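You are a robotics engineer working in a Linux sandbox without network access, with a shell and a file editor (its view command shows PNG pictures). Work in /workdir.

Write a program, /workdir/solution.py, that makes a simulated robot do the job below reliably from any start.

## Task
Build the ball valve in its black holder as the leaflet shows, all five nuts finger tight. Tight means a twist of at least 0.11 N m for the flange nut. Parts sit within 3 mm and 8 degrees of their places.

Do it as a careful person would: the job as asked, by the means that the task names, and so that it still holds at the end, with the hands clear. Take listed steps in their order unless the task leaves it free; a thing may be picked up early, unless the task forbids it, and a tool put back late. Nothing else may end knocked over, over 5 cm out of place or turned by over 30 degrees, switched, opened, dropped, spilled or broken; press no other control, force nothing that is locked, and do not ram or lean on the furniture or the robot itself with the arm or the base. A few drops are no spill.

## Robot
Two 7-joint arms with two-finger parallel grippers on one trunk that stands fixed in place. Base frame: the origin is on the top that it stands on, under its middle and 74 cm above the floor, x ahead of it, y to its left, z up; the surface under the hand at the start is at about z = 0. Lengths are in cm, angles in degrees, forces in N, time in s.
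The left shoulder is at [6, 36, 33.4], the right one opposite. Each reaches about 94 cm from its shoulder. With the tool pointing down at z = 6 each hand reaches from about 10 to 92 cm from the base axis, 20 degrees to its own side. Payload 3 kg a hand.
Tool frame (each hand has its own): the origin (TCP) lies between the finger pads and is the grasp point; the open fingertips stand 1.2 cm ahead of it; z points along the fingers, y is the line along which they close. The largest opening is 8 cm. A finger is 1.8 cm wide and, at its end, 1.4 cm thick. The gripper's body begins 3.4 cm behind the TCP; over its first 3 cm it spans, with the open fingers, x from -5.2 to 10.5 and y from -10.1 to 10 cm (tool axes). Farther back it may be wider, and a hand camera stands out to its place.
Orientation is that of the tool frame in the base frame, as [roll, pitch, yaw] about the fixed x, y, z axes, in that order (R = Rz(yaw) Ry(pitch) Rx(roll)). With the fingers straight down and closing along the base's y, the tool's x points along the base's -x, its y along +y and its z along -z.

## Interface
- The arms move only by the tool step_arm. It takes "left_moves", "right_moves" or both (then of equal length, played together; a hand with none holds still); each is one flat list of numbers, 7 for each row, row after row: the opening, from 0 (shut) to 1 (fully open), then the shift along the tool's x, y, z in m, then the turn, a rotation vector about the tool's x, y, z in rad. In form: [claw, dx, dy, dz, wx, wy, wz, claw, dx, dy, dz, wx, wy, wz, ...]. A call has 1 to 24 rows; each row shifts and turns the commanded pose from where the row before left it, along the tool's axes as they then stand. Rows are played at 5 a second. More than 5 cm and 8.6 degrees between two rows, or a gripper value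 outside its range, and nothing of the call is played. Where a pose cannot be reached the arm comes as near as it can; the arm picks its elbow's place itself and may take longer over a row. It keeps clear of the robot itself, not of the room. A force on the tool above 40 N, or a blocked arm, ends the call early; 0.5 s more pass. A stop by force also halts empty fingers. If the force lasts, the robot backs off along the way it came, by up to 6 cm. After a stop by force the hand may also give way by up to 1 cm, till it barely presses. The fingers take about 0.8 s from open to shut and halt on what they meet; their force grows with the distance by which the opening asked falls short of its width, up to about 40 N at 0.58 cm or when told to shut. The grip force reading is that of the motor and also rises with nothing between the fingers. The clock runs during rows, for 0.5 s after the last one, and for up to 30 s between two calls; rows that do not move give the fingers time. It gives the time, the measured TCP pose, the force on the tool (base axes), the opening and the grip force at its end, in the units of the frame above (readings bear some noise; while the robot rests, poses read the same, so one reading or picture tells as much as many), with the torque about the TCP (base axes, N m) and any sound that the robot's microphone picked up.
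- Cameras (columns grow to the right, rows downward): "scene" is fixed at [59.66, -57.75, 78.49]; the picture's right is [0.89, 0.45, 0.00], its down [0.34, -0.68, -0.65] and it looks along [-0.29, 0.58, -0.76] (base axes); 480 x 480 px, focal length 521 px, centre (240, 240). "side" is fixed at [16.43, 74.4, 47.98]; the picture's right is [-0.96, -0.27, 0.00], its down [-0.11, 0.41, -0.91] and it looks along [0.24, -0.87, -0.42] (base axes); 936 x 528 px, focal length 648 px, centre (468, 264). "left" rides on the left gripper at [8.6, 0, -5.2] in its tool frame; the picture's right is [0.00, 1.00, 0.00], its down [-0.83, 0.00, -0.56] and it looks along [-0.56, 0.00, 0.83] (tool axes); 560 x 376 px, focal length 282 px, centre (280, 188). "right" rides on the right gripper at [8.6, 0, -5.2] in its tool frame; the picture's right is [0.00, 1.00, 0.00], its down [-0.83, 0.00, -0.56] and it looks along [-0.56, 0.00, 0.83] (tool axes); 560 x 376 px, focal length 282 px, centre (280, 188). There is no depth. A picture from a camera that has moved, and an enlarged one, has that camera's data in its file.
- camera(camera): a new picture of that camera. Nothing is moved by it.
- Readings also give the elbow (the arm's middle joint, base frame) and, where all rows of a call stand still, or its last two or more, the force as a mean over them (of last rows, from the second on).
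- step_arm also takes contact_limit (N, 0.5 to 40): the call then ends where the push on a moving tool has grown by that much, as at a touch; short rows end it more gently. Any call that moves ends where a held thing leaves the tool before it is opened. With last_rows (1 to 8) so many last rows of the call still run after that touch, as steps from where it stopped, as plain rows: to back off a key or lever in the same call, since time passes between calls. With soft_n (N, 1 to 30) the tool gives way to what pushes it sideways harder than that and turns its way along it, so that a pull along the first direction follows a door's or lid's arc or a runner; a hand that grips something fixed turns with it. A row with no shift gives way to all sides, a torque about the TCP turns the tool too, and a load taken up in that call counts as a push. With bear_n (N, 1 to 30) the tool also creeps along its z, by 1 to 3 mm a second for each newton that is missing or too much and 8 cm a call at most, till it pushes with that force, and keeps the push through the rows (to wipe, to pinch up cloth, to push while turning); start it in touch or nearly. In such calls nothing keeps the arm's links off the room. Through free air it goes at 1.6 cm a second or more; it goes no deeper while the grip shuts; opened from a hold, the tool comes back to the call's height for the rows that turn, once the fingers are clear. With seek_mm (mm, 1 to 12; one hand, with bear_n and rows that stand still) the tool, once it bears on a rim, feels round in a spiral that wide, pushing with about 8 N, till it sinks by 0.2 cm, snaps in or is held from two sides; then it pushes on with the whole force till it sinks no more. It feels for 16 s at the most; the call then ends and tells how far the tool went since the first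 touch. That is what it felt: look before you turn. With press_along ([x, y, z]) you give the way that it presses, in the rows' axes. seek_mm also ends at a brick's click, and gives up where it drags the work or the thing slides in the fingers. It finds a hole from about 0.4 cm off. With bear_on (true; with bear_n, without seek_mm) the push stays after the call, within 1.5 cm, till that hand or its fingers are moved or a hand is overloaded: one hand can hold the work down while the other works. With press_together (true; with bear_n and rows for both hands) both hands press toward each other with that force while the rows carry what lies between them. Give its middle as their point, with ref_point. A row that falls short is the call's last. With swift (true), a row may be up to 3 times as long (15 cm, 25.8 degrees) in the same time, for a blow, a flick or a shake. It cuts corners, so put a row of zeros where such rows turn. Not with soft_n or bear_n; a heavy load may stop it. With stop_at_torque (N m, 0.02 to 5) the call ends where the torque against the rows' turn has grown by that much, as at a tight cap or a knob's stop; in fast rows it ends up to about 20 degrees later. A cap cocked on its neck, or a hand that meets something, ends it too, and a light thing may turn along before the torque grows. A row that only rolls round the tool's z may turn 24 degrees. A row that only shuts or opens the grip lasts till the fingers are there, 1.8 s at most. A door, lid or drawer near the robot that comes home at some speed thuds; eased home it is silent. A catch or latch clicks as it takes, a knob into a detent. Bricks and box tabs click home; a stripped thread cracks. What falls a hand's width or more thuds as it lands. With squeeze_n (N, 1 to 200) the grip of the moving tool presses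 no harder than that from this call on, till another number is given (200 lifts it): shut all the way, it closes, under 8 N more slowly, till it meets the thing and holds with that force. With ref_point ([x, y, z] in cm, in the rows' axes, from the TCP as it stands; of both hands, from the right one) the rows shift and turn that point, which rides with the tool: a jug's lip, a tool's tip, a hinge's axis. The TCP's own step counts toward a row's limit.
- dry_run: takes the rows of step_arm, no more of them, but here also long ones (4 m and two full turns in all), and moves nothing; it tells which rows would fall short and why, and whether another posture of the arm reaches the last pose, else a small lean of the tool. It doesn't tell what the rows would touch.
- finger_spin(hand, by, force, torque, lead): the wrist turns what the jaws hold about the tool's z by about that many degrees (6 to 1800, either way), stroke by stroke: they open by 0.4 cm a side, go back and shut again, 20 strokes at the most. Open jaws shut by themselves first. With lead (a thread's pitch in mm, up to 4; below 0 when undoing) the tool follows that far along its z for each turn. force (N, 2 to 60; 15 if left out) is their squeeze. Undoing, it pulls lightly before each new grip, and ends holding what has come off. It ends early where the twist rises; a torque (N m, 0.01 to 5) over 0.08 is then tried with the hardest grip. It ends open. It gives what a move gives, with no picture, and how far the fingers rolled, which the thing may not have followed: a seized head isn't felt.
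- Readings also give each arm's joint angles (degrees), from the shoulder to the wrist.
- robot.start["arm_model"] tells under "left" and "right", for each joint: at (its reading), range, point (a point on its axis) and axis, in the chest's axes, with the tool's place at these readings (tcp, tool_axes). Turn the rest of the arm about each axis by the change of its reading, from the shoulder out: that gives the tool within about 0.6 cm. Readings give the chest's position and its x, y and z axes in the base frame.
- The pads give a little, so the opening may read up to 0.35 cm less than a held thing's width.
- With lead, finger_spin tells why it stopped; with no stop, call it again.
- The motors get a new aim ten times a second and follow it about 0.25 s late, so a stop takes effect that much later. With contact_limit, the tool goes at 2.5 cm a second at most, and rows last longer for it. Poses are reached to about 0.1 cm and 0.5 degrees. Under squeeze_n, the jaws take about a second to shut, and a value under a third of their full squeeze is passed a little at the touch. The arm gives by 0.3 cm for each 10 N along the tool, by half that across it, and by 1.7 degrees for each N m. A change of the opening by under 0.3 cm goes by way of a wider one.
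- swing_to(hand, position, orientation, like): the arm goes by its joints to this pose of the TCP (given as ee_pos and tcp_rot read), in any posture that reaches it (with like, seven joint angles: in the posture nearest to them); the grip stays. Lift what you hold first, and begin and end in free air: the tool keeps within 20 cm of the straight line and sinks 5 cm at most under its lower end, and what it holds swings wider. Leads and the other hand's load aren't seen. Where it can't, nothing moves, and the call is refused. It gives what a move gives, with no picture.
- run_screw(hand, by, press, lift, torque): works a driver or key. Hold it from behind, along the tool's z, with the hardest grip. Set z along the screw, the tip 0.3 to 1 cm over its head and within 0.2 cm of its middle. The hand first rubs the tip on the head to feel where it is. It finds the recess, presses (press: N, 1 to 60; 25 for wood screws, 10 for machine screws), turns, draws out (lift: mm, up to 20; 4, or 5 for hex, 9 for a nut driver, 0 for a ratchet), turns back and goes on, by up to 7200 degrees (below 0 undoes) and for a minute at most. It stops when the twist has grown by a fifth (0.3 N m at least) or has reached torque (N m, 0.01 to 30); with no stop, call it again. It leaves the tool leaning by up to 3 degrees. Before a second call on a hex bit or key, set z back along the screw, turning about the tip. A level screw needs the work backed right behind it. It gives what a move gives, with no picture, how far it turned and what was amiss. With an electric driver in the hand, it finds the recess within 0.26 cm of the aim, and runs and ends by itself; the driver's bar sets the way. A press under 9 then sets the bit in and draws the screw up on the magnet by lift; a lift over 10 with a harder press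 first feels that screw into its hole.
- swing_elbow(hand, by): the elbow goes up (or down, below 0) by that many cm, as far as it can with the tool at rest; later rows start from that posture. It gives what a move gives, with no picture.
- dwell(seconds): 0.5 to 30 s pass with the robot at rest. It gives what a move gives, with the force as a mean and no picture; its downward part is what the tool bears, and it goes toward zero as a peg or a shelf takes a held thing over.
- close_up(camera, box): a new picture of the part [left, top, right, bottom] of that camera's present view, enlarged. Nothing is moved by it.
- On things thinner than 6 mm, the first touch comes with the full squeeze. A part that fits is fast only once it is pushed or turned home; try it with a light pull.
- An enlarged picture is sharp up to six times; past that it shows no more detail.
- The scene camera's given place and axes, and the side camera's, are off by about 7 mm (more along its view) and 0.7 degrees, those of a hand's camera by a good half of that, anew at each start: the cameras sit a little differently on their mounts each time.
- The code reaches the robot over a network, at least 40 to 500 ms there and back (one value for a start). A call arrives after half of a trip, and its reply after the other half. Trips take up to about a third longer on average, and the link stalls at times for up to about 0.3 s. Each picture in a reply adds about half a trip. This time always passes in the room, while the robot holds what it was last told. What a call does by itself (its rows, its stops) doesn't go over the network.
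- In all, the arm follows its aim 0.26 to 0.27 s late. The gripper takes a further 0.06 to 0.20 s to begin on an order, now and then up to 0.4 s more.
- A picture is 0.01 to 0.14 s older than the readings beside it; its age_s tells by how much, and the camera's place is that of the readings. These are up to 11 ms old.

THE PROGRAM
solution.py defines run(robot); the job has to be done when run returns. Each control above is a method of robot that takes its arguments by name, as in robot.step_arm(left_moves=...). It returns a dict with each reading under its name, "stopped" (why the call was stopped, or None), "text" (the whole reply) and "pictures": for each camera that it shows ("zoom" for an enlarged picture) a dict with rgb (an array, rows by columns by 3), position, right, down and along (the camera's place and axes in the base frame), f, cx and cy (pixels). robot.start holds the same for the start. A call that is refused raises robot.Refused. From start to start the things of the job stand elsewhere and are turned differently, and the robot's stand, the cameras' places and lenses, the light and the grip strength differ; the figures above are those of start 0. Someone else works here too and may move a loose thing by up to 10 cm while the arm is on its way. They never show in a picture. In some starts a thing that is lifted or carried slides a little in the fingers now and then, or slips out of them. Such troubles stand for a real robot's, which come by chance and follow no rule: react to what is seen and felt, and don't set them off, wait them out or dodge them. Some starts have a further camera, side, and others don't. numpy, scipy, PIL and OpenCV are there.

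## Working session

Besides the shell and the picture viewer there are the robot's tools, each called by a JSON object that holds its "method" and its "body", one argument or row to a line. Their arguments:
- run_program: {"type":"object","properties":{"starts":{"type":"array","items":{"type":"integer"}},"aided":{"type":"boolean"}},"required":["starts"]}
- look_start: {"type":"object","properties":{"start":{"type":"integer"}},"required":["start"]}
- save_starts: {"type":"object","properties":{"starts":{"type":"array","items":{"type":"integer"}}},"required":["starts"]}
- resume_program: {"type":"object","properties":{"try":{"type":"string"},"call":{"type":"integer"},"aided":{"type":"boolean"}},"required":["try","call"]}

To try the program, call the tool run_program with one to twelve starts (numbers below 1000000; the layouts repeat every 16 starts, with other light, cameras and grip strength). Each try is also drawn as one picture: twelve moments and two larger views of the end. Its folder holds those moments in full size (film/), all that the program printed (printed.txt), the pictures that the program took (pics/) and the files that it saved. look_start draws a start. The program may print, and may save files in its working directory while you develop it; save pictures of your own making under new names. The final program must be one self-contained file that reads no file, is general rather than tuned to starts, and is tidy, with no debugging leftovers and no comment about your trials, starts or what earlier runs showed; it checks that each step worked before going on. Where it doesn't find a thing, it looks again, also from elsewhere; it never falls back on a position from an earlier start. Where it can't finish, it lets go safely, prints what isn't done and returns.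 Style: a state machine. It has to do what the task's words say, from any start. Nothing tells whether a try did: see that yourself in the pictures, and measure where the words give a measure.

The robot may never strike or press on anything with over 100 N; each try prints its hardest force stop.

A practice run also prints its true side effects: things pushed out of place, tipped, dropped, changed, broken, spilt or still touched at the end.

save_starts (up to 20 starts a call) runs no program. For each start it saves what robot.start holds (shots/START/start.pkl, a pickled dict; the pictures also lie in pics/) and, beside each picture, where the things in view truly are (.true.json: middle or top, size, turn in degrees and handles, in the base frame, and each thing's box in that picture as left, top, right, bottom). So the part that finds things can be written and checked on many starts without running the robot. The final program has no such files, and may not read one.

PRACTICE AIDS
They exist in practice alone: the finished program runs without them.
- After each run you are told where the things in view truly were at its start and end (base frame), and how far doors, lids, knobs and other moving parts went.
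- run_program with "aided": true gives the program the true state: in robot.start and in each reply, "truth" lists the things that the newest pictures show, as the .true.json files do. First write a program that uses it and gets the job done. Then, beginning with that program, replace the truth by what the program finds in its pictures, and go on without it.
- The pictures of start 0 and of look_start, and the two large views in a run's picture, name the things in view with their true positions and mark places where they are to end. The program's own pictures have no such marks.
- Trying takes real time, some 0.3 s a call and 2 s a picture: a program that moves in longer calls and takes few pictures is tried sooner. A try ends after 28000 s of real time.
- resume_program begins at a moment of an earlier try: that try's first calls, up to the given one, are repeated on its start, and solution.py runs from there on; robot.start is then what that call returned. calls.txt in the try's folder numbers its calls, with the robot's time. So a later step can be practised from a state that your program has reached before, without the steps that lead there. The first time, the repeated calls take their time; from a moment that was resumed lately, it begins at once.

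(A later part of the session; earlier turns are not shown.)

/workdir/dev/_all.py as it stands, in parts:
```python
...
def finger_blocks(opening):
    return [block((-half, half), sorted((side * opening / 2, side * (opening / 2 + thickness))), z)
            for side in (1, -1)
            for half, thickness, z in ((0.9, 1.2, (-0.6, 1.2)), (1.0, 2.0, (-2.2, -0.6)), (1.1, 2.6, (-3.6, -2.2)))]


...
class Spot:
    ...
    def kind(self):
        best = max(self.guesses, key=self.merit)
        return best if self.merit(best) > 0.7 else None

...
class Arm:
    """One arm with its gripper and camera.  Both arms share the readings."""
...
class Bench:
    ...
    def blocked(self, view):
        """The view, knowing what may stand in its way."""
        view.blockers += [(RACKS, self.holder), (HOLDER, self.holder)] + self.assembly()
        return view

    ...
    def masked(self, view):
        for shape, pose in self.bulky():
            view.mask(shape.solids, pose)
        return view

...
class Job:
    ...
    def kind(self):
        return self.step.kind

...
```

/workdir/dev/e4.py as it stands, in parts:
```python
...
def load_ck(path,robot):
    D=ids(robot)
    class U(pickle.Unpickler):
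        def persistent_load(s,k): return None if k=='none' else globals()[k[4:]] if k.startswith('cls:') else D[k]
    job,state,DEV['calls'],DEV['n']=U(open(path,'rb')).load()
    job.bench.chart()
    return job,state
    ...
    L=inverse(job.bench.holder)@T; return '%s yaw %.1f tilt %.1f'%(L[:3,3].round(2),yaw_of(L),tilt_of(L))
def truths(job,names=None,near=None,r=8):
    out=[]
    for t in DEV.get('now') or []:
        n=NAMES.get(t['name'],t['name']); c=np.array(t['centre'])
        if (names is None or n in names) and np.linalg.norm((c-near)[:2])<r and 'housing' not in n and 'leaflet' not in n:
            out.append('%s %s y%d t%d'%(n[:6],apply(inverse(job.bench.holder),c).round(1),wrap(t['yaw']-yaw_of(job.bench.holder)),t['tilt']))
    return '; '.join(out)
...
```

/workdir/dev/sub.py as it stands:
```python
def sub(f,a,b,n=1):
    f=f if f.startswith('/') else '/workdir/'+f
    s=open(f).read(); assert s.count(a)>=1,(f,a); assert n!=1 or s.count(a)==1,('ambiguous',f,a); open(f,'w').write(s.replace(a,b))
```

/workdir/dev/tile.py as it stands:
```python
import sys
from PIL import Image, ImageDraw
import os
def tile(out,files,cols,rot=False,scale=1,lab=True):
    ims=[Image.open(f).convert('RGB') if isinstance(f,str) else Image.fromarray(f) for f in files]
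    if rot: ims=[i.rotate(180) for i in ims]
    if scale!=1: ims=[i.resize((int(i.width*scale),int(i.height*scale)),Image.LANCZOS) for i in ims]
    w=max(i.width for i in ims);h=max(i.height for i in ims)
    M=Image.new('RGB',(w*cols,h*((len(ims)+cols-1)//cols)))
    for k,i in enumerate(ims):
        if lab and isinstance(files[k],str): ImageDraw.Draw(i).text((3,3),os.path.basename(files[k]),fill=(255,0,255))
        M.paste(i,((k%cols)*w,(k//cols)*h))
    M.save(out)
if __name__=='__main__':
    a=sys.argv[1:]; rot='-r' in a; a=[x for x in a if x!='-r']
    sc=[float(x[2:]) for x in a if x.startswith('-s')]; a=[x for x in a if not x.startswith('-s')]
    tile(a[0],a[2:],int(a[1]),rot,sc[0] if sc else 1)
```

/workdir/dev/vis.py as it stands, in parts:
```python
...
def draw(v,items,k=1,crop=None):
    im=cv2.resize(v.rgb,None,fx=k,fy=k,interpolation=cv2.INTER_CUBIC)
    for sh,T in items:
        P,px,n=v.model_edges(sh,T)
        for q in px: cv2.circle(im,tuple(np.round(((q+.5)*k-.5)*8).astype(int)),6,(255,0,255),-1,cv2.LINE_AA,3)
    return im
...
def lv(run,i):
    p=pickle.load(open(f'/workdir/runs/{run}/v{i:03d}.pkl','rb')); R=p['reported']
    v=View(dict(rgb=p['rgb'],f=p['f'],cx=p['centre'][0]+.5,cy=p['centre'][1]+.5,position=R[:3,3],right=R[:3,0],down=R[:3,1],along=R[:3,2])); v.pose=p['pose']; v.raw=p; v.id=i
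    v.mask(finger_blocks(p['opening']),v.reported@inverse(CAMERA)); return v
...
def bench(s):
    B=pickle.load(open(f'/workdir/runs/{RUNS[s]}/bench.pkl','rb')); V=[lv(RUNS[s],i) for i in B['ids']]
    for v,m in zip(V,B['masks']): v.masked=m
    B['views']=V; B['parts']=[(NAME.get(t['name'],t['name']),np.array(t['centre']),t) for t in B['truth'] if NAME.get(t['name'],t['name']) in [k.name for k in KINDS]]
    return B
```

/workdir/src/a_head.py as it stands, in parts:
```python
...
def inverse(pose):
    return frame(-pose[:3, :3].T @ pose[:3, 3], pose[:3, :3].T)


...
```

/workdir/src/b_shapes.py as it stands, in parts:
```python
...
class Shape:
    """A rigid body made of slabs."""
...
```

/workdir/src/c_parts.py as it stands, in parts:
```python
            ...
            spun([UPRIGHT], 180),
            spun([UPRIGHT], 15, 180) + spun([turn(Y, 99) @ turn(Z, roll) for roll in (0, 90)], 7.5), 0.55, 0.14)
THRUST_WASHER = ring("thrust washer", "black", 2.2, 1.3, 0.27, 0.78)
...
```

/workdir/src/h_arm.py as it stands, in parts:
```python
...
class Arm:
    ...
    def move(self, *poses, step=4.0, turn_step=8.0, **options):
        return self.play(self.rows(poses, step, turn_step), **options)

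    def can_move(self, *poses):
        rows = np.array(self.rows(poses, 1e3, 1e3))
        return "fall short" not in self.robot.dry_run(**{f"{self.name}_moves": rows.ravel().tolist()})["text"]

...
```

```bash
cd /workdir; cat src/b_shapes.py src/f_kinematics.py src/g_terrain.py; cat dev/sub.py dev/lg.sh dev/show.py; sed -n 1,80p dev/vis.py; du -sh runs shots; df -h /workdir | tail -1
```

```text
# ---------------------------------------------------------------- shapes


class Outline:
    """A convex polygon grown by a radius: a circle, a rounded rectangle or a hexagon."""

    def __init__(self, corners, radius=0.0):
        self.corners = np.array(corners, float).reshape(-1, 2)
        self.radius = radius
        sides = np.roll(self.corners, -1, axis=0) - self.corners
        self.normals = unit(sides[:, ::-1] * [1, -1])

    def depth(self, xy):
        """How far points lie inside; negative outside."""
        if len(self.corners) == 1:
            return self.radius - np.hypot(xy[..., 0] - self.corners[0, 0], xy[..., 1] - self.corners[0, 1])
        beyond = xy @ self.normals.T - (self.corners * self.normals).sum(1)
        if self.radius == 0:
            return -beyond.max(-1)
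        return self.radius - np.linalg.norm(np.maximum(beyond, 0), axis=-1) - np.minimum(beyond.max(-1), 0)

    def sample(self, spacing):
        """Points along the outline and their outward normals."""
        if len(self.corners) == 1:
            angles = np.linspace(0, 2 * np.pi, 4 * max(4, round(1.57 * self.radius / spacing)), endpoint=False)
            normals = np.c_[np.cos(angles), np.sin(angles)]
            return self.corners + self.radius * normals, normals
        points, normals = [], []
        for a, b, n, n_next in zip(self.corners, np.roll(self.corners, -1, axis=0),
                                   self.normals, np.roll(self.normals, -1, axis=0)):
            count = max(2, round(np.linalg.norm(b - a) / spacing))
            for share in (np.arange(count) + 0.5) / count:
                points.append(a + share * (b - a) + self.radius * n)
                normals.append(n)
            count = round(1.57 * self.radius / spacing)
            for share in (np.arange(count) + 0.5) / max(count, 1):
                normals.append(unit(n + share * (n_next - n)))
                points.append(b + self.radius * normals[-1])
        return np.array(points), np.array(normals)

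    def ridges(self, eye):
        """Where the upright edges of its prism stand as seen from the eye, and their normals."""
        if self.radius == 0:
            return self.corners, unit(self.normals + np.roll(self.normals, 1, axis=0))
        sight = self.corners - eye
        bearing = np.arctan2(sight[:, 1], sight[:, 0])
        swept = wrap(bearing - bearing[0], 2 * np.pi)
        outer = np.array([np.argmax(swept), np.argmin(swept)])
        graze = np.arcsin(np.minimum(self.radius / np.linalg.norm(sight[outer], axis=1), 1))
        angles = bearing[outer] + np.array([1, -1]) * (np.pi / 2 + graze)
        normals = np.c_[np.cos(angles), np.sin(angles)]
        return self.corners[outer] + self.radius * normals, normals


def circle(diameter, x=0.0, y=0.0):
    return Outline([x, y], diameter / 2)


def rectangle(length, width, radius=0.0, x=0.0, y=0.0):
    a, b = length / 2 - radius, width / 2 - radius
    return Outline(np.array([[a, -b], [a, b], [-a, b], [-a, -b]]) + [x, y], radius)


def hexagon(flats):
    angles = np.radians(np.arange(6) * 60)
    return Outline(np.c_[np.cos(angles), np.sin(angles)] * flats / np.sqrt(3))


@dataclass
class Slab:
    """An outline drawn out from z = low to z = high, less its holes.

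    edges names those that show in a picture: t(op), b(ottom), s(ides) and h(oles).
    """
    outline: Outline
    low: float
    high: float
    holes: tuple = ()
    edges: str = "tbsh"
    pose: np.ndarray = field(default_factory=lambda: np.eye(4))

    def depth(self, points):
        local = apply(inverse(self.pose), points)
        depth = np.minimum(local[..., 2] - self.low, self.high - local[..., 2])
        depth = np.minimum(depth, self.outline.depth(local[..., :2]))
        for hole in self.holes:
            depth = np.minimum(depth, -hole.depth(local[..., :2]))
        return depth

    def hides(self, points, eye):
        """Which of the points this slab hides from the eye."""
        back = inverse(self.pose)
        start = apply(back, points)
        ray = unit(apply(back, eye) - start)
        slope = np.where(np.abs(ray[:, 2]) < 1e-6, 1e-6, ray[:, 2])
        limits = (np.array([[self.low + 0.02], [self.high - 0.02]]) - start[:, 2]) / slope
        middle = self.outline.corners.mean(0)
        size = np.linalg.norm(self.outline.corners[0] - middle) + self.outline.radius
        level = np.maximum((ray[:, :2] ** 2).sum(1), 1e-6)
        nearest = ((middle - start[:, :2]) * ray[:, :2]).sum(1) / level
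        near = np.maximum(np.maximum(limits.min(0), nearest - size / np.sqrt(level)), 0.03)
        far = np.minimum(limits.max(0), nearest + size / np.sqrt(level))
        hidden = far > near
        steps = near[hidden, None] + (far - near)[hidden, None] * np.linspace(0, 1, 15)
        xy = start[hidden, None, :2] + steps[..., None] * ray[hidden, None, :2]
        inside = self.outline.depth(xy) > 0.015
        for hole in self.holes:
            inside &= hole.depth(xy) < -0.015
        hidden[hidden] = inside.any(1)
        return hidden

    def hull(self, spacing=0.25):
        """Points round its top and its bottom."""
        xy = self.outline.sample(spacing)[0] if self.outline.radius else self.outline.corners
        return apply(self.pose, np.vstack([np.c_[xy, np.full(len(xy), z)] for z in (self.low, self.high)]))

    def rims(self, spacing):
        """Points, tangents, side normals and face normals of the level edges."""
        found = []
        outlines = [(self.outline, 1, "t" in self.edges, "b" in self.edges)]
        outlines += [(hole, -1, "h" in self.edges, "h" in self.edges and "b" in self.edges) for hole in self.holes]
        for outline, outward, top, bottom in outlines:
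            xy, normals = outline.sample(spacing)
            zeros = np.zeros(len(xy))
            for shown, z, face in ((top, self.high, 1), (bottom, self.low, -1)):
                if shown:
                    found.append(np.stack([np.c_[xy, zeros + z], np.c_[-normals[:, 1], normals[:, 0], zeros],
                                           np.c_[outward * normals, zeros], np.outer(zeros + face, Z)]))
        return self._placed(found)

    def uprights(self, eye, spacing):
        """The same for the upright edges, which depend on where the eye is."""
        found = []
        if "s" in self.edges:
            count = max(1, round((self.high - self.low) / spacing))
            heights = self.low + (np.arange(count) + 0.5) / count * (self.high - self.low)
            local_eye = apply(inverse(self.pose), eye)[:2]
            if self.outline.depth(local_eye) < 0:
                for xy, normal in zip(*self.outline.ridges(local_eye)):
                    found.append(np.array([[[*xy, z], Z, [*normal, 0], unit([*(local_eye - xy), 0])]
                                           for z in heights]).transpose(1, 0, 2))
        return self._placed(found)

    def _placed(self, found):
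        edges = np.concatenate(found + [np.zeros((4, 0, 3))], axis=1) @ self.pose[:3, :3].T
        edges[0] += self.pose[:3, 3]
        return edges


class Shape:
    """A rigid body made of slabs."""

    def __init__(self, slabs, spacing=0.15):
        self.slabs = self.solids = slabs
        self.spacing = spacing
        self.rims = np.concatenate([slab.rims(spacing) for slab in slabs], axis=1)
        self.hull = np.vstack([slab.hull() for slab in slabs])

    def depth(self, points):
        return np.max([slab.depth(points) for slab in self.solids], axis=0)

    def hides(self, points, eye):
        return np.any([slab.hides(points, eye) for slab in self.slabs], axis=0)

    def contours(self, eye):
        return [slab.uprights(eye, self.spacing) for slab in self.slabs]

    def edges(self, eye):
        """Points and tangents of the edges that show from the eye, all in the body's frame."""
        points, tangents, sides, faces = np.concatenate([self.rims] + self.contours(eye), axis=1)
        sight = eye - points
        facing = ((sight * sides).sum(1) > 0) | ((sight * faces).sum(1) > 0)
        points, tangents = points[facing], tangents[facing]
        shown = ~self.hides(points, eye)
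        return points[shown], tangents[shown]


class BallShape(Shape):
    """Slabs around a sphere that is bored along x."""

    def __init__(self, slabs, radius, bore):
        super().__init__(slabs)
        self.radius = radius
        self.flat = np.sqrt(radius ** 2 - bore ** 2 / 4)
        self.solids = slabs + [Slab(circle(2 * radius), -1.4, 1.4)]
        for side in (90, -90):
            rim = Slab(circle(2 * radius), 0, self.flat, (circle(bore),), "h", turn(Y, side)).rims(self.spacing)
            rim[2] = rim[0]
            self.rims = np.concatenate([self.rims, rim], axis=1)
        girth = Slab(circle(2 * radius), 0, 0, pose=turn(Y, 90)).hull()
        self.hull = np.vstack([self.hull, self.rims[0], girth])

    def hides(self, points, eye):
        ray = unit(eye - points)
        nearest = points + ray * np.maximum(-(points * ray).sum(1), 0)[:, None]
        inside = np.linalg.norm(nearest, axis=1) < self.radius - 0.02
        return super().hides(points, eye) | (inside & (np.abs(nearest[:, 0]) < self.flat))

    def contours(self, eye):
        axes = align(Z, unit(eye))[:3, :3]
        rise = min(self.radius / np.linalg.norm(eye), 0.9)
        around = circle(2).sample(self.spacing / self.radius)[1]
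        normals = np.c_[around * np.sqrt(1 - rise ** 2), np.full(len(around), rise)] @ axes.T
        tangents = np.c_[-around[:, 1], around[:, 0], np.zeros(len(around))] @ axes.T
        facing = np.outer(np.where(np.abs(normals[:, 0]) * self.radius < self.flat, 1, -1), eye)
        return super().contours(eye) + [np.stack([self.radius * normals, tangents, facing, facing])]


# ---------------------------------------------------------------- kinematics


class Chain:
    """One arm's joints; all methods work on many postures at once."""

    EASY = np.radians([0, 0, 0, 110, 0, 70, -45])
    PULL = np.array([0.2, 0.3, 1.0, 0.2, 0.5, 0.3, 0.1])

    def __init__(self, model, chest):
        self.zero = np.radians(model["at"])
        self.low, self.high = np.radians(model["range"]).T
        self.points = apply(chest, model["point"])
        self.axes = unit(model["axis"]) @ chest[:3, :3].T
        axes = Rotation.from_matrix(np.transpose(model["tool_axes"])).as_matrix()
        self.tool = chest @ frame(model["tcp"], axes)
        self.cross = np.array([np.cross(np.eye(3), axis) for axis in self.axes])

    def forward(self, joints):
        """The tool poses, and each joint's point and axis."""
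        delta = (joints - self.zero)[..., None, None]
        turns = np.eye(3) + np.sin(delta) * self.cross + (1 - np.cos(delta)) * (self.cross @ self.cross)
        moves = np.zeros(turns.shape[:2] + (4, 4))
        moves[..., :3, :3] = turns
        moves[..., :3, 3] = self.points - np.einsum("njab,jb->nja", turns, self.points)
        moves[..., 3, 3] = 1
        for k in range(1, 7):
            moves[:, k] = moves[:, k - 1] @ moves[:, k]
        points = np.einsum("njab,jb->nja", moves[..., :3, :3], self.points) + moves[..., :3, 3]
        return moves[:, 6] @ self.tool, points, np.einsum("njab,jb->nja", moves[..., :3, :3], self.axes)

    def solve(self, goals, seeds, rounds=40, ease=0.0):
        """Postures near the seeds that reach the goals, and which of them do."""
        joints = np.array(seeds, float)
        for k in range(rounds + 1):
            tools, points, axes = self.forward(joints)
            twist = Rotation.from_matrix(goals[:, :3, :3] @ tools[:, :3, :3].transpose(0, 2, 1)).as_rotvec()
            error = np.c_[(goals[:, :3, 3] - tools[:, :3, 3]) / 30, twist]
            if k == rounds:
                return joints, np.abs(error).max(1) < 0.004
            jacobian = np.concatenate([np.cross(axes, tools[:, None, :3, 3] - points) / 30, axes], axis=2)
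            mapping = jacobian @ np.linalg.inv(jacobian.transpose(0, 2, 1) @ jacobian + 0.002 * np.eye(6))
            crowding = np.maximum(self.low + 0.3 - joints, 0) - np.maximum(joints - self.high + 0.3, 0)
            wish = (ease * self.PULL * (self.EASY - joints) + 0.5 * crowding) * (k < rounds - 4)
            step = wish + np.einsum("nja,na->nj", mapping, error - np.einsum("nja,nj->na", jacobian, wish))
            step /= np.maximum(np.abs(step).max(1, keepdims=True) / 0.5, 1)
            joints = np.clip(joints + step, self.low, self.high)

    def margin(self, joints):
        """Degrees left to the nearest joint limit."""
        return np.degrees(np.minimum(joints - self.low, self.high - joints).min(-1))

    def seeds(self, goals, elbow=0.0):
        """Elbow-up first guesses that face the goals."""
        seeds = np.tile(self.EASY, (len(goals), 1))
        sight = goals[:, :3, 3] - 21 * goals[:, :3, 2] - self.points[0]
        seeds[:, 0] = (np.arctan2(sight[:, 1], sight[:, 0]) - np.radians(elbow)) * self.axes[0, 2]
        seeds[:, 2] = np.radians(elbow) * self.axes[0, 2]
        tools, _, axes = self.forward(seeds)
        rolled = np.einsum("na,na->n", np.cross(tools[:, :3, 1], goals[:, :3, 1]), axes[:, 6])
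        seeds[:, 6] += np.arctan2(rolled, np.einsum("na,na->n", tools[:, :3, 1], goals[:, :3, 1]))
        return np.clip(seeds, self.low, self.high)


# ---------------------------------------------------------------- keeping clear


def block_points(slab, spacing):
    """Points on a block's front face and along its edges."""
    low, high = slab.hull().min(0), slab.hull().max(0)
    points = np.array(list(itertools.product(*(np.linspace(a, b, int(np.ceil((b - a) / spacing)) + 1)
                                               for a, b in zip(low, high)))))
    faces = (np.isclose(points, low) | np.isclose(points, high)).sum(1)
    return points[(faces >= 2) | np.isclose(points[:, 2], high[2])]


FINGER_POINTS = np.vstack([block_points(slab, spacing) for slab, spacing in zip(finger_blocks(0.002), (0.3, 0.5, 0.6) * 2)])
BODY_POINTS = np.vstack([block_points(slab, spacing)
                         for slab, spacing in zip(HAND_BLOCKS, (0.6, 1.0, 0.8, 0.8, 0.8, 2.0, 2.5))])


def finger_points(opening):
    return FINGER_POINTS + np.outer(np.sign(FINGER_POINTS[:, 1]) * opening / 2, Y)


class Terrain:
    """Height maps of everything on the table, each grown sideways by one of the margins."""

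    MARGINS = (0.1, 0.3, 0.8)
    CORNER, CELLS, CELL = np.array([-30.0, -105.0]), (1350, 2100), 0.1

    def __init__(self, bodies):
        self.maps = np.zeros((len(self.MARGINS), *self.CELLS), np.float32)
        hulls = [apply(pose, slab.hull()) for shape, pose in bodies for slab in shape.solids]
        for hull in sorted(hulls, key=lambda points: points[:, 2].max()):
            cells = (hull[:, :2] - self.CORNER)[:, ::-1] / self.CELL - 0.5
            polygon = cv2.convexHull(np.round(cells * 16).astype(np.int32))
            for heights, margin in zip(self.maps, self.MARGINS):
                cv2.fillConvexPoly(heights, polygon, hull[:, 2].max(), shift=4)
                cv2.polylines(heights, [polygon], True, hull[:, 2].max(), round(2 * margin / self.CELL) - 1, shift=4)

    def height(self, points, level=0):
        cells = ((np.asarray(points)[..., :2] - self.CORNER) / self.CELL).astype(np.int32)
        return self.maps[level, np.clip(cells[..., 0], 0, self.CELLS[0] - 1), np.clip(cells[..., 1], 0, self.CELLS[1] - 1)]

    def gaps(self, poses, points):
        """For each pose and margin, how far the lowest of the points stays above what is under it."""
        placed = points @ poses[:, :3, :3].transpose(0, 2, 1) + poses[:, None, :3, 3]
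        return np.stack([(placed[..., 2] - self.height(placed, level)).min(1) for level in range(len(self.MARGINS))], axis=1)

    def hand_gaps(self, poses, *openings):
        fingers = np.vstack([finger_points(opening) for opening in openings])
        return np.minimum(self.gaps(poses, fingers), self.gaps(poses, BODY_POINTS) - 0.15)

    def in_sight(self, point, eye):
        ray = point + np.outer(np.arange(3.0, np.linalg.norm(eye - point), 0.5), unit(eye - point))
        return bool((ray[:, 2] > self.height(ray, 2)).all())


def sub(f,a,b,n=1):
    f=f if f.startswith('/') else '/workdir/'+f
    s=open(f).read(); assert s.count(a)>=1,(f,a); assert n!=1 or s.count(a)==1,('ambiguous',f,a); open(f,'w').write(s.replace(a,b))
#!/bin/sh
# condensed log: lg.sh RUN [from] [to]
grep -v "step_arm \['touch'\]" /workdir/runs/$1/log.txt | sed -n "${2:-1},${3:-\$}p" | sed 's/stopped in row \([0-9]*\) ([a-z]* hand):/row\1/; s/array(//g; s/  */ /g; s/\[ /[/g; s/ \]/]/g' | cut -c1-${W:-210}
exec(open('/workdir/dev/vis.py').read())
# show.py RUN cols scale ids...
run=sys.argv[1]; cols=int(sys.argv[2]); k=float(sys.argv[3]); ims=[]
for i in sys.argv[4:]:
    v=lv(run,int(i)); im=cv2.resize(v.rgb[::-1,::-1],None,fx=k,fy=k,interpolation=cv2.INTER_AREA); cv2.putText(im,i,(4,14),0,.5,(255,255,0),1); ims.append(im)
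tile('v/a.png',ims,cols)
import sys,pickle,glob,os,time
_src=''.join(open(f).read() for f in sorted(glob.glob('/workdir/src/*.py')))
open('/workdir/dev/_all.py','w').write(_src)
exec(compile(_src,'/workdir/dev/_all.py','exec'))
sys.path.insert(0,'/workdir/dev')
from tile import tile
np.set_printoptions(precision=3,suppress=True,linewidth=170)
def load(f,mount=None):
    p=pickle.load(open(f,'rb')); v=View(p,mount); v.raw=p; v.name=f; return v
def draw(v,items,k=1,crop=None):
    im=cv2.resize(v.rgb,None,fx=k,fy=k,interpolation=cv2.INTER_CUBIC)
    for sh,T in items:
        P,px,n=v.model_edges(sh,T)
        for q in px: cv2.circle(im,tuple(np.round(((q+.5)*k-.5)*8).astype(int)),6,(255,0,255),-1,cv2.LINE_AA,3)
    return im
from scipy.spatial import cKDTree
def dimfit(mk,d,T,views,spread,reaches=(.4,.3,.2,.12,.08,.06,.05,.04,.04),fixed=(),sd=.1):
    d=dict(d); names=[k for k in d if k not in fixed]; d0=dict(d)
    T=fit(mk(d),T,views,spread,(.5,.4,.3,.2)); 
    for reach in reaches:
        sh=mk(d); S2={k:mk({**d,k:d[k]+1e-6}) for k in names}; rows=[]
        for v in views:
            P,px,n=v.model_edges(sh,T); lim=max(2.5,reach*v.scale(T[:3,3])); off,ww=v.match(px,n,lim); S=v.sensitivity(P,n)
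            j=np.zeros((len(P),len(names))); eye=apply(inverse(T),v.eye)
            A=np.concatenate([sh.rims]+sh.contours(eye),1)[0]; idx=cKDTree(A).query(apply(inverse(T),P))[1]
            for k,nm in enumerate(names):
                Bq=np.concatenate([S2[nm].rims]+S2[nm].contours(eye),1)[0]
                if len(Bq)==len(A): j[:,k]=(((Bq-A)[idx]/1e-6)@T[:3,:3].T*S).sum(1)
            rows.append(np.c_[np.c_[S,np.cross(P-T[:3,3],S),j,off]/lim,ww])
        r=np.vstack(rows); sc=np.r_[spread[:3],np.radians(spread[3:]),[sd]*len(names)]
        x=robust_solve(r[:,:-2]*sc,r[:,-2],r[:,-1],r[:,-2])*sc
        T=nudged(T,x[:6])
        for k,nm in enumerate(names): d[nm]+=x[6+k]
    print(" pose",T[:3,3],T[:3,2],round(yaw_of(T),1),round(tilt_of(T),1),'sup %.2f'%support(mk(d),T,views),{k:round(float(x),3) for k,x in d.items()})
    return d,T
def lv(run,i):
    p=pickle.load(open(f'/workdir/runs/{run}/v{i:03d}.pkl','rb')); R=p['reported']
    v=View(dict(rgb=p['rgb'],f=p['f'],cx=p['centre'][0]+.5,cy=p['centre'][1]+.5,position=R[:3,3],right=R[:3,0],down=R[:3,1],along=R[:3,2])); v.pose=p['pose']; v.raw=p; v.id=i
    v.mask(finger_blocks(p['opening']),v.reported@inverse(CAMERA)); return v
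RUNS={s:f'014_start{s}' for s in (1,2,3,4,5,6,7,10,11,12,14,15)}; RUNS.update({0:'013_start0',13:'013_start13'})
NAME={'valve seat':'seat','valve ball':'ball','bonnet gasket':'gasket','valve bonnet':'bonnet','flange nut':'nut','valve lever':'lever'}
def bench(s):
    B=pickle.load(open(f'/workdir/runs/{RUNS[s]}/bench.pkl','rb')); V=[lv(RUNS[s],i) for i in B['ids']]
    for v,m in zip(V,B['masks']): v.masked=m
    B['views']=V; B['parts']=[(NAME.get(t['name'],t['name']),np.array(t['centre']),t) for t in B['truth'] if NAME.get(t['name'],t['name']) in [k.name for k in KINDS]]
    return B
1.8G	runs
77M	shots
/dev/vda        252G  3.2G   78G   4% /
```

```bash
cd /workdir
W=190 sh dev/lg.sh 015_start0 1 75
```

```text
[0 0s] SURVEY seat cpu 0 real 0
[82 123s] survey () seat0.80(-16,-6) seat0.80(-23,-6) gask1.13(-27,6) leve1.15(24,-0) bonn0.84(23,-27) pack1.05(-1,9) glan0.99(25,-19) nut0.95(10,-1) ball1.28(-4,-14) nut1.04(2,-18) nut1.07(
[86 156s] examine ball True [32, 33] [-4.05 -13.82 2.39] yaw -106.8 tilt 0.0 {'ball': 1.03} | ball [-4.1 -13.8 5.8] y128 t0
[86 156s] FIND seat cpu 61 real 210
[90 166s] examine seat True [34, 35] [-16.5 -6.49 2.65] yaw -179.2 tilt 0.0 {'seat': 1.12} | seat [-16.5 -6.5 2.7] y0 t0
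[90 166s] PICK seat cpu 62 real 220
[96 181s] approach 6 #0 right cost 1.4 lean 0 yaw 1 lift 0.00 w 0.62
[100 186s] gripped 0.63 refit [0. -0.01 -0.04] F [0.0, 0.3, -0.2]
[103 189s] held v37 merit 0.77 moved [0.08 0.03 -0.15] rot [0.1 2.3 -0.] focus [0.15 0.03 1.88] open 0.63 | truth [[0.1, 0. , 1.9])]
[103 189s] CARRY seat cpu 62 real 248
[106 193s] held v38 merit 0.76 moved [0.09 -0.06 -0.08] rot [0. 2.4 -0.2] focus [0.24 -0.03 1.8] open 0.63 | truth [[0.1, -0. , 1.9])]
[106 193s] INSERT seat cpu 62 real 259
[108 196s] down row6 h 4.05 err [0.11 -0.1 2.32] F [0.2, 0.1, 0.9] T [0.0, 0.0, -0.03]
[110 197s] held v39 merit 0.74 moved [-0.02 0.04 -0.04] rot [-0.1 -0.6 0.1] focus [0.22 0.01 1.76] open 0.63 | truth [[0.1, 0. , 2.])]
[112 200s] down row6 h 3.95 err [-0.08 0.04 2.22] F [-1.2, -0.6, 0.5] T [-0.01, 0.0, 0.01]
[114 202s] held v40 merit 0.73 moved [0.04 -0.04 -0.05] rot [0.2 1.2 0.1] focus [0.26 -0.03 1.71] open 0.63 | truth [[0.1, 0. , 1.9])]
[116 204s] down row4 h 4.22 err [0.1 -0.03 2.49] F [0.0, -0.5, -0.2] T [0.0, -0.02, -0.02]
[118 205s] held v41 merit 0.76 moved [0.01 0.02 0.01] rot [-0. 0.3 -0.1] focus [0.28 -0. 1.72] open 0.63 | truth [[0. , -0. , 1.9])]
[120 208s] down row5 h 4.10 err [0.03 -0.03 2.37] F [-0.5, -0.3, 0.6] T [0.0, 0.01, 0.02]
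[122 209s] held v42 merit 0.72 moved [0. 0. -0.03] rot [-0.1 -0.1 -0.] focus [0.28 -0. 1.69] open 0.63 | truth [[0.1, -0. , 1.9])]
[124 211s] down row2 h 4.44 err [-0.02 0.02 2.71] F [0.2, 0.1, 0.9] T [-0.03, 0.02, -0.01]
[126 212s] held v43 merit 0.74 moved [-0. 0.02 0.01] rot [0.1 -0.3 -0.] focus [0.28 0.02 1.7] open 0.63 | truth [[0.1, -0. , 1.9])]
[128 215s] down row5 h 4.11 err [0.05 0. 2.38] F [-0.2, -0.4, 1.9] T [-0.02, -0.02, -0.01]
[130 216s] held v44 merit 0.72 moved [0.03 -0.01 0.02] rot [-0.1 1.2 -0.1] focus [0.3 0.01 1.72] open 0.63 | truth [[0.1, -0. , 1.9])]
[132 219s] down row4 h 4.08 err [0.01 0.07 2.35] F [0.5, 0.4, -0.5] T [-0.02, -0.03, 0.01]
[134 220s] held v45 merit 0.72 moved [-0. -0.03 -0.] rot [0. 0.2 -0.] focus [0.3 -0.02 1.71] open 0.63 | truth [[0.1, -0. , 1.9])]
[136 223s] down row5 h 4.15 err [-0.03 0.06 2.42] F [-0.9, 0.1, 0.7] T [0.02, 0.04, 0.01]
[138 224s] held v46 merit 0.71 moved [0.01 0.01 -0.01] rot [-0. 0.1 0.] focus [0.31 -0. 1.7] open 0.63 | truth [[0.1, 0. , 1.9])]
[140 227s] down row4 h 4.19 err [0.01 -0.05 2.46] F [0.2, 0.1, 1.4] T [-0.05, -0.01, 0.0]
[142 228s] held v47 merit 0.73 moved [-0.02 -0. -0.02] rot [0.1 -0.6 -0.] focus [0.29 -0. 1.68] open 0.63 | truth [[0.1, 0. , 1.9])]
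[144 230s] down row3 h 4.50 err [-0.05 -0.02 2.77] F [-0.1, -0.9, 1.1] T [-0.02, -0.02, 0.01]
[146 231s] held v48 merit 0.70 moved [0.02 0.02 0.01] rot [-0. 0.4 0.1] focus [0.31 0.02 1.69] open 0.63 | truth [[0.1, 0.1, 1.9])]
[148 233s] down row3 h 4.38 err [-0.01 0. 2.65] F [-0.6, -0.2, -0.7] T [-0.03, 0.01, 0.0]
[150 234s] held v49 merit 0.73 moved [0.01 -0.02 0.03] rot [0. 0.1 -0.1] focus [0.32 -0. 1.72] open 0.63 | truth [[0.1, -0. , 1.9])]
[152 237s] down row5 h 3.95 err [-0.02 0.08 2.22] F [-0.4, 0.4, 0.0] T [-0.01, -0.05, -0.02]
[154 238s] held v50 merit 0.72 moved [-0.04 -0.02 0.] rot [0.1 -1. -0.1] focus [0.28 -0.02 1.72] open 0.63 | truth [[0.1, -0. , 1.9])]
[156 241s] down row4 h 4.07 err [0.01 0.02 2.34] F [0.4, -1.4, 0.2] T [-0.01, -0.04, 0.01]
[158 242s] held v51 merit 0.74 moved [0.04 0.03 -0.03] rot [-0. 1. 0.1] focus [0.32 0.01 1.69] open 0.63 | truth [[0.1, -0. , 1.9])]
[160 245s] down row4 h 4.21 err [0.02 0.01 2.48] F [-0.3, -0.2, 0.1] T [0.0, -0.02, 0.01]
[162 246s] held v52 merit 0.71 moved [0. 0. 0.] rot [-0.1 -0.5 0.] focus [0.32 0.01 1.69] open 0.63 | truth [[0.1, 0.1, 2.])]
[162 246s] TROUBLE it does not go in
[162 246s] RECOVER seat cpu 63 real 384
[162 246s] PUT_DOWN seat cpu 63 real 384
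[165 254s] down row8 h -1.77 err [-0.16 -0.06 0.3] F [1.0, -1.2, -0.1] T [0.0, -0.03, 0.01]
[166 255s] FIND seat cpu 63 real 402
[171 262s] examine seat True [53, 54] [35.47 17.42 1.92] yaw 100.7 tilt 0.0 {'seat': 1.01} | seat [35.5 17.4 1.9] y-79 t0
[171 262s] PICK seat cpu 64 real 410
[174 266s] approach 6 #0 right cost 0.8 lean 0 yaw -79 lift 0.00 w 0.62
[178 271s] gripped 0.60 refit [0. 0.01 0.02] F [0.2, -0.2, 0.7]
[181 274s] held v56 merit 0.75 moved [0.06 0.02 -0.05] rot [0.7 1.6 0.1] focus [0.03 0.02 2.17] open 0.60 | truth [[0. , -0. , 2.3])]
[181 274s] CARRY seat cpu 64 real 426
[184 279s] held v57 merit 0.75 moved [0.02 -0.06 -0.07] rot [-0.1 0.6 -0.1] focus [0.06 -0.03 2.1] open 0.60 | truth [[-0. , -0. , 2.2])]
[184 279s] INSERT seat cpu 64 real 436
[186 282s] down row7 h 3.79 err [-0.08 0.02 2.33] F [0.2, -0.3, -0.1] T [0.03, 0.01, -0.02]
[188 283s] held v58 merit 0.78 moved [0.05 0.02 -0.] rot [0.1 1.6 -0.1] focus [0.11 -0.01 2.1] open 0.60 | truth [[-0. , 0. , 2.2])]
[190 286s] down row6 h 3.95 err [-0.02 0.02 2.49] F [0.6, 0.4, -0.6] T [-0.02, 0.02, 0.02]
[192 287s] held v59 merit 0.77 moved [0.04 0. -0.01] rot [-0. 1.1 -0.] focus [0.15 -0.01 2.08] open 0.60 | truth [[0. , 0. , 2.2])]
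[194 290s] down row5 h 4.08 err [-0.01 0.02 2.62] F [0.1, -0.4, 1.1] T [-0.02, 0.01, 0.01]
[196 291s] held v60 merit 0.76 moved [-0.04 0.02 -0.] rot [-0.1 -1.1 0.1] focus [0.11 0.01 2.08] open 0.60 | truth [[-0. , -0. , 2.2])]
[198 294s] down row5 h 4.03 err [0.07 0.03 2.57] F [0.3, -0.5, 0.8] T [-0.02, 0.02, -0.04]
[200 295s] held v61 merit 0.79 moved [0.02 -0.03 0.] rot [-0. 0.5 -0.2] focus [0.13 -0.01 2.08] open 0.60 | truth [[-0. , -0. , 2.3])]
[202 298s] down row6 h 3.91 err [-0. 0.02 2.45] F [-0.5, -0.3, 0.0] T [0.03, 0.02, 0.0]
[204 300s] held v62 merit 0.78 moved [0.02 0.02 0.] rot [-0. 0.5 -0.1] focus [0.14 0.01 2.09] open 0.60 | truth [[-0. , -0.1, 2.2])]
[206 303s] down row5 h 3.93 err [0. 0.08 2.47] F [-0.1, 0.9, 0.1] T [-0.04, -0.03, 0.0]
[208 304s] held v63 merit 0.76 moved [-0.02 -0. -0.06] rot [-0.1 -0.6 -0.3] focus [0.13 0.01 2.03] open 0.60 | truth [[-0. , -0. , 2.2])]
[210 307s] down row5 h 4.05 err [-0.03 -0.05 2.59] F [0.0, 0.5, 1.3] T [0.01, -0.01, 0.01]
[212 308s] held v64 merit 0.72 moved [0.05 0.01 -0.01] rot [0.1 1.4 0.1] focus [0.17 0.02 2.02] open 0.60 | truth [[-0. , 0. , 2.2])]
[214 310s] down row4 h 4.15 err [0.02 -0. 2.7] F [0.0, 0.3, 0.1] T [0.0, 0.0, 0.01]
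[216 312s] held v65 merit 0.72 moved [-0.02 -0.02 -0.01] rot [-0.1 -0.3 -0.1] focus [0.16 -0.01 2.01] open 0.60 | truth [[-0. , -0. , 2.2])]
[218 314s] down row3 h 4.40 err [0.03 0. 2.94] F [-1.2, -0.2, -0.2] T [-0.04, 0.01, 0.02]
[220 315s] held v66 merit 0.73 moved [0.05 0. 0.03] rot [0. 1.5 -0.] focus [0.21 -0. 2.04] open 0.60 | truth [[-0. , 0. , 2.3])]
[222 318s] down row5 h 4.04 err [-0.07 -0.08 2.58] F [-0.5, -0.8, -0.6] T [0.02, -0.03, 0.0]
[224 319s] held v67 merit 0.72 moved [0. 0. 0.01] rot [0.1 -0. 0.] focus [0.21 -0. 2.05] open 0.60 | truth [[-0. , 0. , 2.2])]
[226 322s] down row6 h 3.94 err [-0.01 0.01 2.48] F [0.0, -0.6, -0.9] T [0.0, 0.01, -0.01]
[228 323s] held v68 merit 0.75 moved [-0.04 -0.01 -0.01] rot [-0.1 -1.2 0.1] focus [0.17 -0.01 2.04] open 0.60 | truth [[-0. , -0. , 2.2])]
```

```bash
cd /workdir; export PYTHONPATH=dev; python3 - <<'E'
from sub import sub
sub('src/h_arm.py','''    def can_move(self, *poses):''','''    def home_in(self, *poses, **options):
        """A move whose first stretch makes up for how far the tool now stands from its aim."""
        lag = self.aim @ inverse(self.pose)
        return self.move(*[lag @ pose for pose in poses], **options)

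    def can_move(self, *poses):''')
sub('src/c_parts.py','''for roll in (0, 90)], 7.5), 0.55, 0.14)''','''for roll in (0, 90)], 7.5), 0.63, 0.14)''')
E
ls runs/015_start0 | grep ck | tr '\n' ' '; echo; ls runs/015_start4 | grep ck | tr '\n' ' '; echo; ls runs/015_start8 | grep ck | tr '\n' ' '; grep -h -A1 "gripped" runs/015_start*/log.txt | cut -c1-170
```

```text
ck0000_survey.pkl ck0086_find.pkl ck0090_pick.pkl ck0103_carry.pkl ck0106_insert.pkl ck0162_put_down.pkl ck0166_find.pkl ck0171_pick.pkl ck0181_carry.pkl ck0184_insert.pkl ck0240_put_down.pkl ck0244_find.pkl ck0249_pick.pkl ck0259_carry.pkl ck0262_insert.pkl ck0318_put_down.pkl ck0322_find.pkl ck0327_pick.pkl ck0337_carry.pkl ck0340_insert.pkl ck0396_put_down.pkl ck0400_find.pkl ck0405_pick.pkl ck0415_carry.pkl ck0418_insert.pkl ck0474_give_up.pkl 
ck0000_survey.pkl ck0087_find.pkl ck0091_pick.pkl ck0104_carry.pkl ck0107_insert.pkl ck0163_put_down.pkl ck0169_find.pkl ck0174_pick.pkl ck0184_carry.pkl ck0187_insert.pkl ck0190_check.pkl ck0197_find.pkl ck0201_pick.pkl ck0215_carry.pkl ck0218_insert.pkl ck0274_put_down.pkl ck0278_find.pkl ck0283_pick.pkl ck0287_find.pkl ck0292_pick.pkl ck0302_carry.pkl ck0306_insert.pkl ck0362_put_down.pkl ck0366_find.pkl ck0371_pick.pkl ck0375_find.pkl ck0380_pick.pkl ck0390_carry.pkl ck0393_insert.pkl ck0449_put_down.pkl ck0453_find.pkl ck0458_pick.pkl ck0468_carry.pkl ck0474_insert.pkl ck0530_give_up.pkl 
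ck0000_survey.pkl ck0093_find.pkl ck0099_pick.pkl ck0109_carry.pkl ck0115_insert.pkl ck0171_put_down.pkl ck0175_find.pkl ck0181_pick.pkl ck0191_carry.pkl ck0194_insert.pkl ck0250_put_down.pkl ck0254_find.pkl ck0259_pick.pkl ck0269_carry.pkl ck0279_find.pkl ck0283_pick.pkl ck0293_put_down.pkl ck0297_find.pkl ck0302_pick.pkl ck0306_find.pkl ck0311_pick.pkl ck0321_carry.pkl ck0324_insert.pkl ck0347_check.pkl ck0354_find.pkl ck0370_pick.pkl ck0384_carry.pkl ck0390_insert.pkl ck0393_check.pkl ck0400_find.pkl ck0406_pick.pkl ck0410_find.pkl ck0416_pick.pkl ck0426_carry.pkl ck0429_insert.pkl ck0499_put_down.pkl ck0503_find.pkl ck0508_pick.pkl ck0518_carry.pkl ck0521_insert.pkl ck0525_check.pkl ck0529_find.pkl ck0536_pick.pkl ck0546_carry.pkl ck0549_insert.pkl ck0554_check.pkl ck0569_find.pkl ck0645_find.pkl ck0723_find.pkl ck0797_find.pkl ck0885_find.pkl ck0963_find.pkl ck1043_find.pkl ck1113_find.pkl ck1179_give_up.pkl [100 186s]   gripped 0.63 refit [ 0.   -0.01 -0.04] F [0.0, 0.3, -0.2]
[103 189s]   held v37 merit 0.77 moved [ 0.08  0.03 -0.15] rot [ 0.1  2.3 -0. ] focus [0.15 0.03 1.88] open 0.63 | truth [array([0.1, 0. , 1.9])]
--
[178 271s]   gripped 0.60 refit [0.   0.01 0.02] F [0.2, -0.2, 0.7]
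[181 274s]   held v56 merit 0.75 moved [ 0.06  0.02 -0.05] rot [0.7 1.6 0.1] focus [0.03 0.02 2.17] open 0.60 | truth [array([ 0. , -0. ,  2.3])]
--
[256 360s]   gripped 0.63 refit [ 0.02 -0.   -0.01] F [-0.2, 0.2, 0.5]
[259 362s]   held v75 merit 0.74 moved [ 0.12 -0.04 -0.09] rot [ 0.9  3.2 -0.1] focus [ 0.13 -0.04  2.04] open 0.63 | truth [array([ 0. , -0. ,  2.1])]
--
[334 446s]   gripped 0.60 refit [-0.   -0.    0.02] F [0.6, 0.6, -0.2]
[337 449s]   held v94 merit 0.72 moved [ 0.1  -0.   -0.05] rot [ 0.5  2.8 -0.2] focus [ 0.08 -0.    2.16] open 0.60 | truth [array([-0.1,  0. ,  2.2])]
--
[412 534s]   gripped 0.59 refit [ 0.01 -0.   -0.  ] F [0.4, -0.4, -0.2]
[415 537s]   held v113 merit 0.74 moved [ 0.11 -0.01 -0.05] rot [ 1.   3.5 -0. ] focus [ 0.14 -0.01  2.05] open 0.59 | truth [array([0.1, 0. , 2.1])]
--
[101 192s]   gripped 0.60 refit [ 0.   -0.02 -0.02] F [0.1, 2.4, 0.5]
[104 194s]   held v37 merit 0.78 moved [ 0.07  0.02 -0.1 ] rot [-1.5  2.4 -0.3] focus [0.21 0.02 1.99] open 0.60 | truth [array([0.1, 0. , 2. ])]
--
[181 276s]   gripped 0.63 refit [ 0.    0.01 -0.06] F [0.6, 0.4, 0.3]
[184 279s]   held v56 merit 0.75 moved [ 0.08  0.01 -0.1 ] rot [-0.4  2.6 -0.2] focus [0.15 0.01 1.99] open 0.63 | truth [array([0.1, 0. , 2. ])]
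--
[212 320s]   gripped 0.62 refit [-0.    0.02  0.  ] F [0.3, 0.0, -0.1]
[215 322s]   held v64 merit 0.78 moved [ 0.07 -0.   -0.07] rot [0.8 2.2 0.1] focus [ 0.12 -0.    1.94] open 0.62 | truth [array([0.1, 0. , 1.9])]
--
[299 414s]   gripped 0.62 refit [0.   0.01 0.02] F [-0.3, 0.4, -1.0]
[302 416s]   held v86 merit 0.77 moved [ 0.13  0.01 -0.06] rot [-1.1  4.  -0.1] focus [0.08 0.01 2.15] open 0.62 | truth [array([0.1, 0. , 2.2])]
--
[387 521s]   gripped 0.63 refit [ 0.01  0.   -0.02] F [-0.9, -0.6, -0.1]
[390 523s]   held v108 merit 0.75 moved [ 0.07  0.04 -0.08] rot [-0.7  2.  -0.3] focus [0.11 0.04 1.82] open 0.63 | truth [array([0. , 0.1, 1.9])]
--
[465 609s]   gripped 0.61 refit [ 0.02 -0.   -0.01] F [0.6, 1.0, -0.2]
[468 611s]   held v127 merit 0.76 moved [ 0.06  0.06 -0.07] rot [-1.  2. -0.] focus [-0.13  0.06  2.23] open 0.61 | truth [array([-0.2,  0.1,  2.3])]
--
[106 193s]   gripped 0.61 refit [-0.    0.   -0.02] F [-0.6, -2.0, 0.5]
[109 195s]   held v35 merit 1.23 moved [ 0.03 -0.04 -0.11] rot [0.2 0.2 0.3] focus [-0.14 -0.04  1.87] open 0.61 | truth [array([-0.1,  0. ,  1.9])]
--
[188 288s]   gripped 0.63 refit [ 0.01  0.02 -0.  ] F [0.9, 0.4, -0.4]
[191 291s]   held v54 merit 1.31 moved [ 0.04 -0.03 -0.04] rot [0.4 0.9 0.2] focus [-0.05 -0.03  2.23] open 0.63 | truth [array([-0.1,  0. ,  2.3])]
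--
[266 378s]   gripped 0.65 refit [-0.   -0.   -0.01] F [0.4, -0.3, 0.5]
[269 380s]   held v73 merit 1.34 moved [ 0.08 -0.04 -0.06] rot [0.6 2.4 0. ] focus [ 0.2  -0.04  2.07] open 0.65 | truth [array([ 0.2, -0. ,  2.1])]
--
[290 431s]   gripped 3.72 refit [ 0.02  0.01 -0.04] F [-1.2, -0.4, 0.1]
[293 434s]   held v80 merit 0.99 moved [-0.02  0.01 -0.02] rot [-1.  -1.3 -0.7] focus [-0.47  0.01  1.63] open 3.75 | truth [array([-0.5,  0. ,  1.6])]
--
[318 474s]   gripped 0.62 refit [0.01 0.01 0.02] F [0.6, -0.3, -0.5]
[321 476s]   held v87 merit 1.32 moved [ 0.05 -0.05 -0.07] rot [0.5 1.  0.2] focus [ 0.17 -0.05  2.03] open 0.62 | truth [array([ 0.1, -0. ,  2.1])]
--
[381 574s]   gripped 0.63 refit [ 0.01  0.02 -0.03] F [0.3, 0.2, 0.5]
[384 576s]   held v106 merit 0.65 moved [-0.02 -0.04  0.03] rot [ 0.1 -0.6  0.2] focus [ 0.16 -0.04  1.95] open 0.61 | truth [array([ 0.1, -0. ,  3.1])]
--
[423 638s]   gripped 0.80 refit [-0.01 -0.01  0.  ] F [0.3, -0.4, 2.4]
[426 640s]   held v117 merit 0.75 moved [-0.12 -0.02 -0.01] rot [ 0.  -1.1  0. ] focus [-0.1  -0.02  7.87] open 0.74 | truth [array([ 0.1, -0. ,  5.6])]
--
[515 830s]   gripped 0.78 refit [-0.01  0.03  0.02] F [-0.2, 0.0, 1.6]
[518 832s]   held v136 merit 1.48 moved [-0.05  0.02 -0.09] rot [-0.2 -0.1  0. ] focus [-0.19  0.02  7.75] open 0.78 | truth [array([-0.2,  0. ,  4.4])]
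--
[543 871s]   gripped 2.14 refit [-0.02  0.01 -0.02] F [-0.8, -0.7, 0.2]
[546 874s]   held v143 merit 1.01 moved [-0.02 -0.03 -0.04] rot [ 0.7  0.7 -0. ] focus [-0.18 -0.03  0.64] open 2.14 | truth [array([-0. , -0. ,  0.6])]
```

```bash
cd /workdir; export OMP_NUM_THREADS=1; cat dev/t_ck.py | head -20; cat > dev/off.py <<'E'
# offline access to checkpoints: exec this, then job,state=ck(run,name)
exec(open('/workdir/dev/vis.py').read())
import io,os,traceback
DEV=dict(calls=0,n=0)
def log(*a): print(*a)
_s=open('/workdir/dev/e4.py').read(); exec(_s[:_s.index('def truths(')])
class _R:
    class Refused(Exception): pass
def ck(run,name):
    f=sorted(glob.glob(f'/workdir/runs/{run}/ck{name}*.pkl'))[0]
    return load_ck(f,_R())
def lw(run,i,job=None):
    v=lv(run,i); v.masked[:]=0; v.blockers.append((Shape(finger_blocks(v.raw['opening']),5.0),v.raw['tool']))
    return job.bench.blocked(v) if job else v
E
cat > dev/t2.py <<'E'
exec(open('/workdir/dev/off.py').read())
ims=[]
for run,c,i in (('015_start0','0103',37),('015_start8','0109',35),('015_start8','0384',106),('015_start8','0426',117),('015_start8','0518',136),('015_start8','0546',143)):
    job,_=ck(run,c); v=lw(run,i); im=draw(v,[(job.kind.shape,v.raw['tool']@job.held)])[::-1,::-1]; ims.append(np.ascontiguousarray(im))
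tile('v/a.png',ims,3)
E
python3 dev/t2.py
```

```text
import os; os.chdir('/tmp')
exec(open('/workdir/solution.py').read())
class R0:
    Refused=Exception
    def __init__(s,n): s.start=pickle.load(open(f'/workdir/shots/{n}/start.pkl','rb'))
r=Spy(R0(0)); j=Job(r); j.grip=grips_of(NUT)[0]; j.bench.holder=np.eye(4); j.bench.note_racks(); j.bench.spots[0].views=[View(r.start['pictures']['left'])]
save_ck(j,'find',r); j2,st=load_ck('/tmp/ck0000_find.pkl',r); print(st,j2.kind is SEAT,j2.bench.spots[0].kind.name,os.path.getsize('/tmp/ck0000_find.pkl'),j2.bench.arms[0].robot is r)
```

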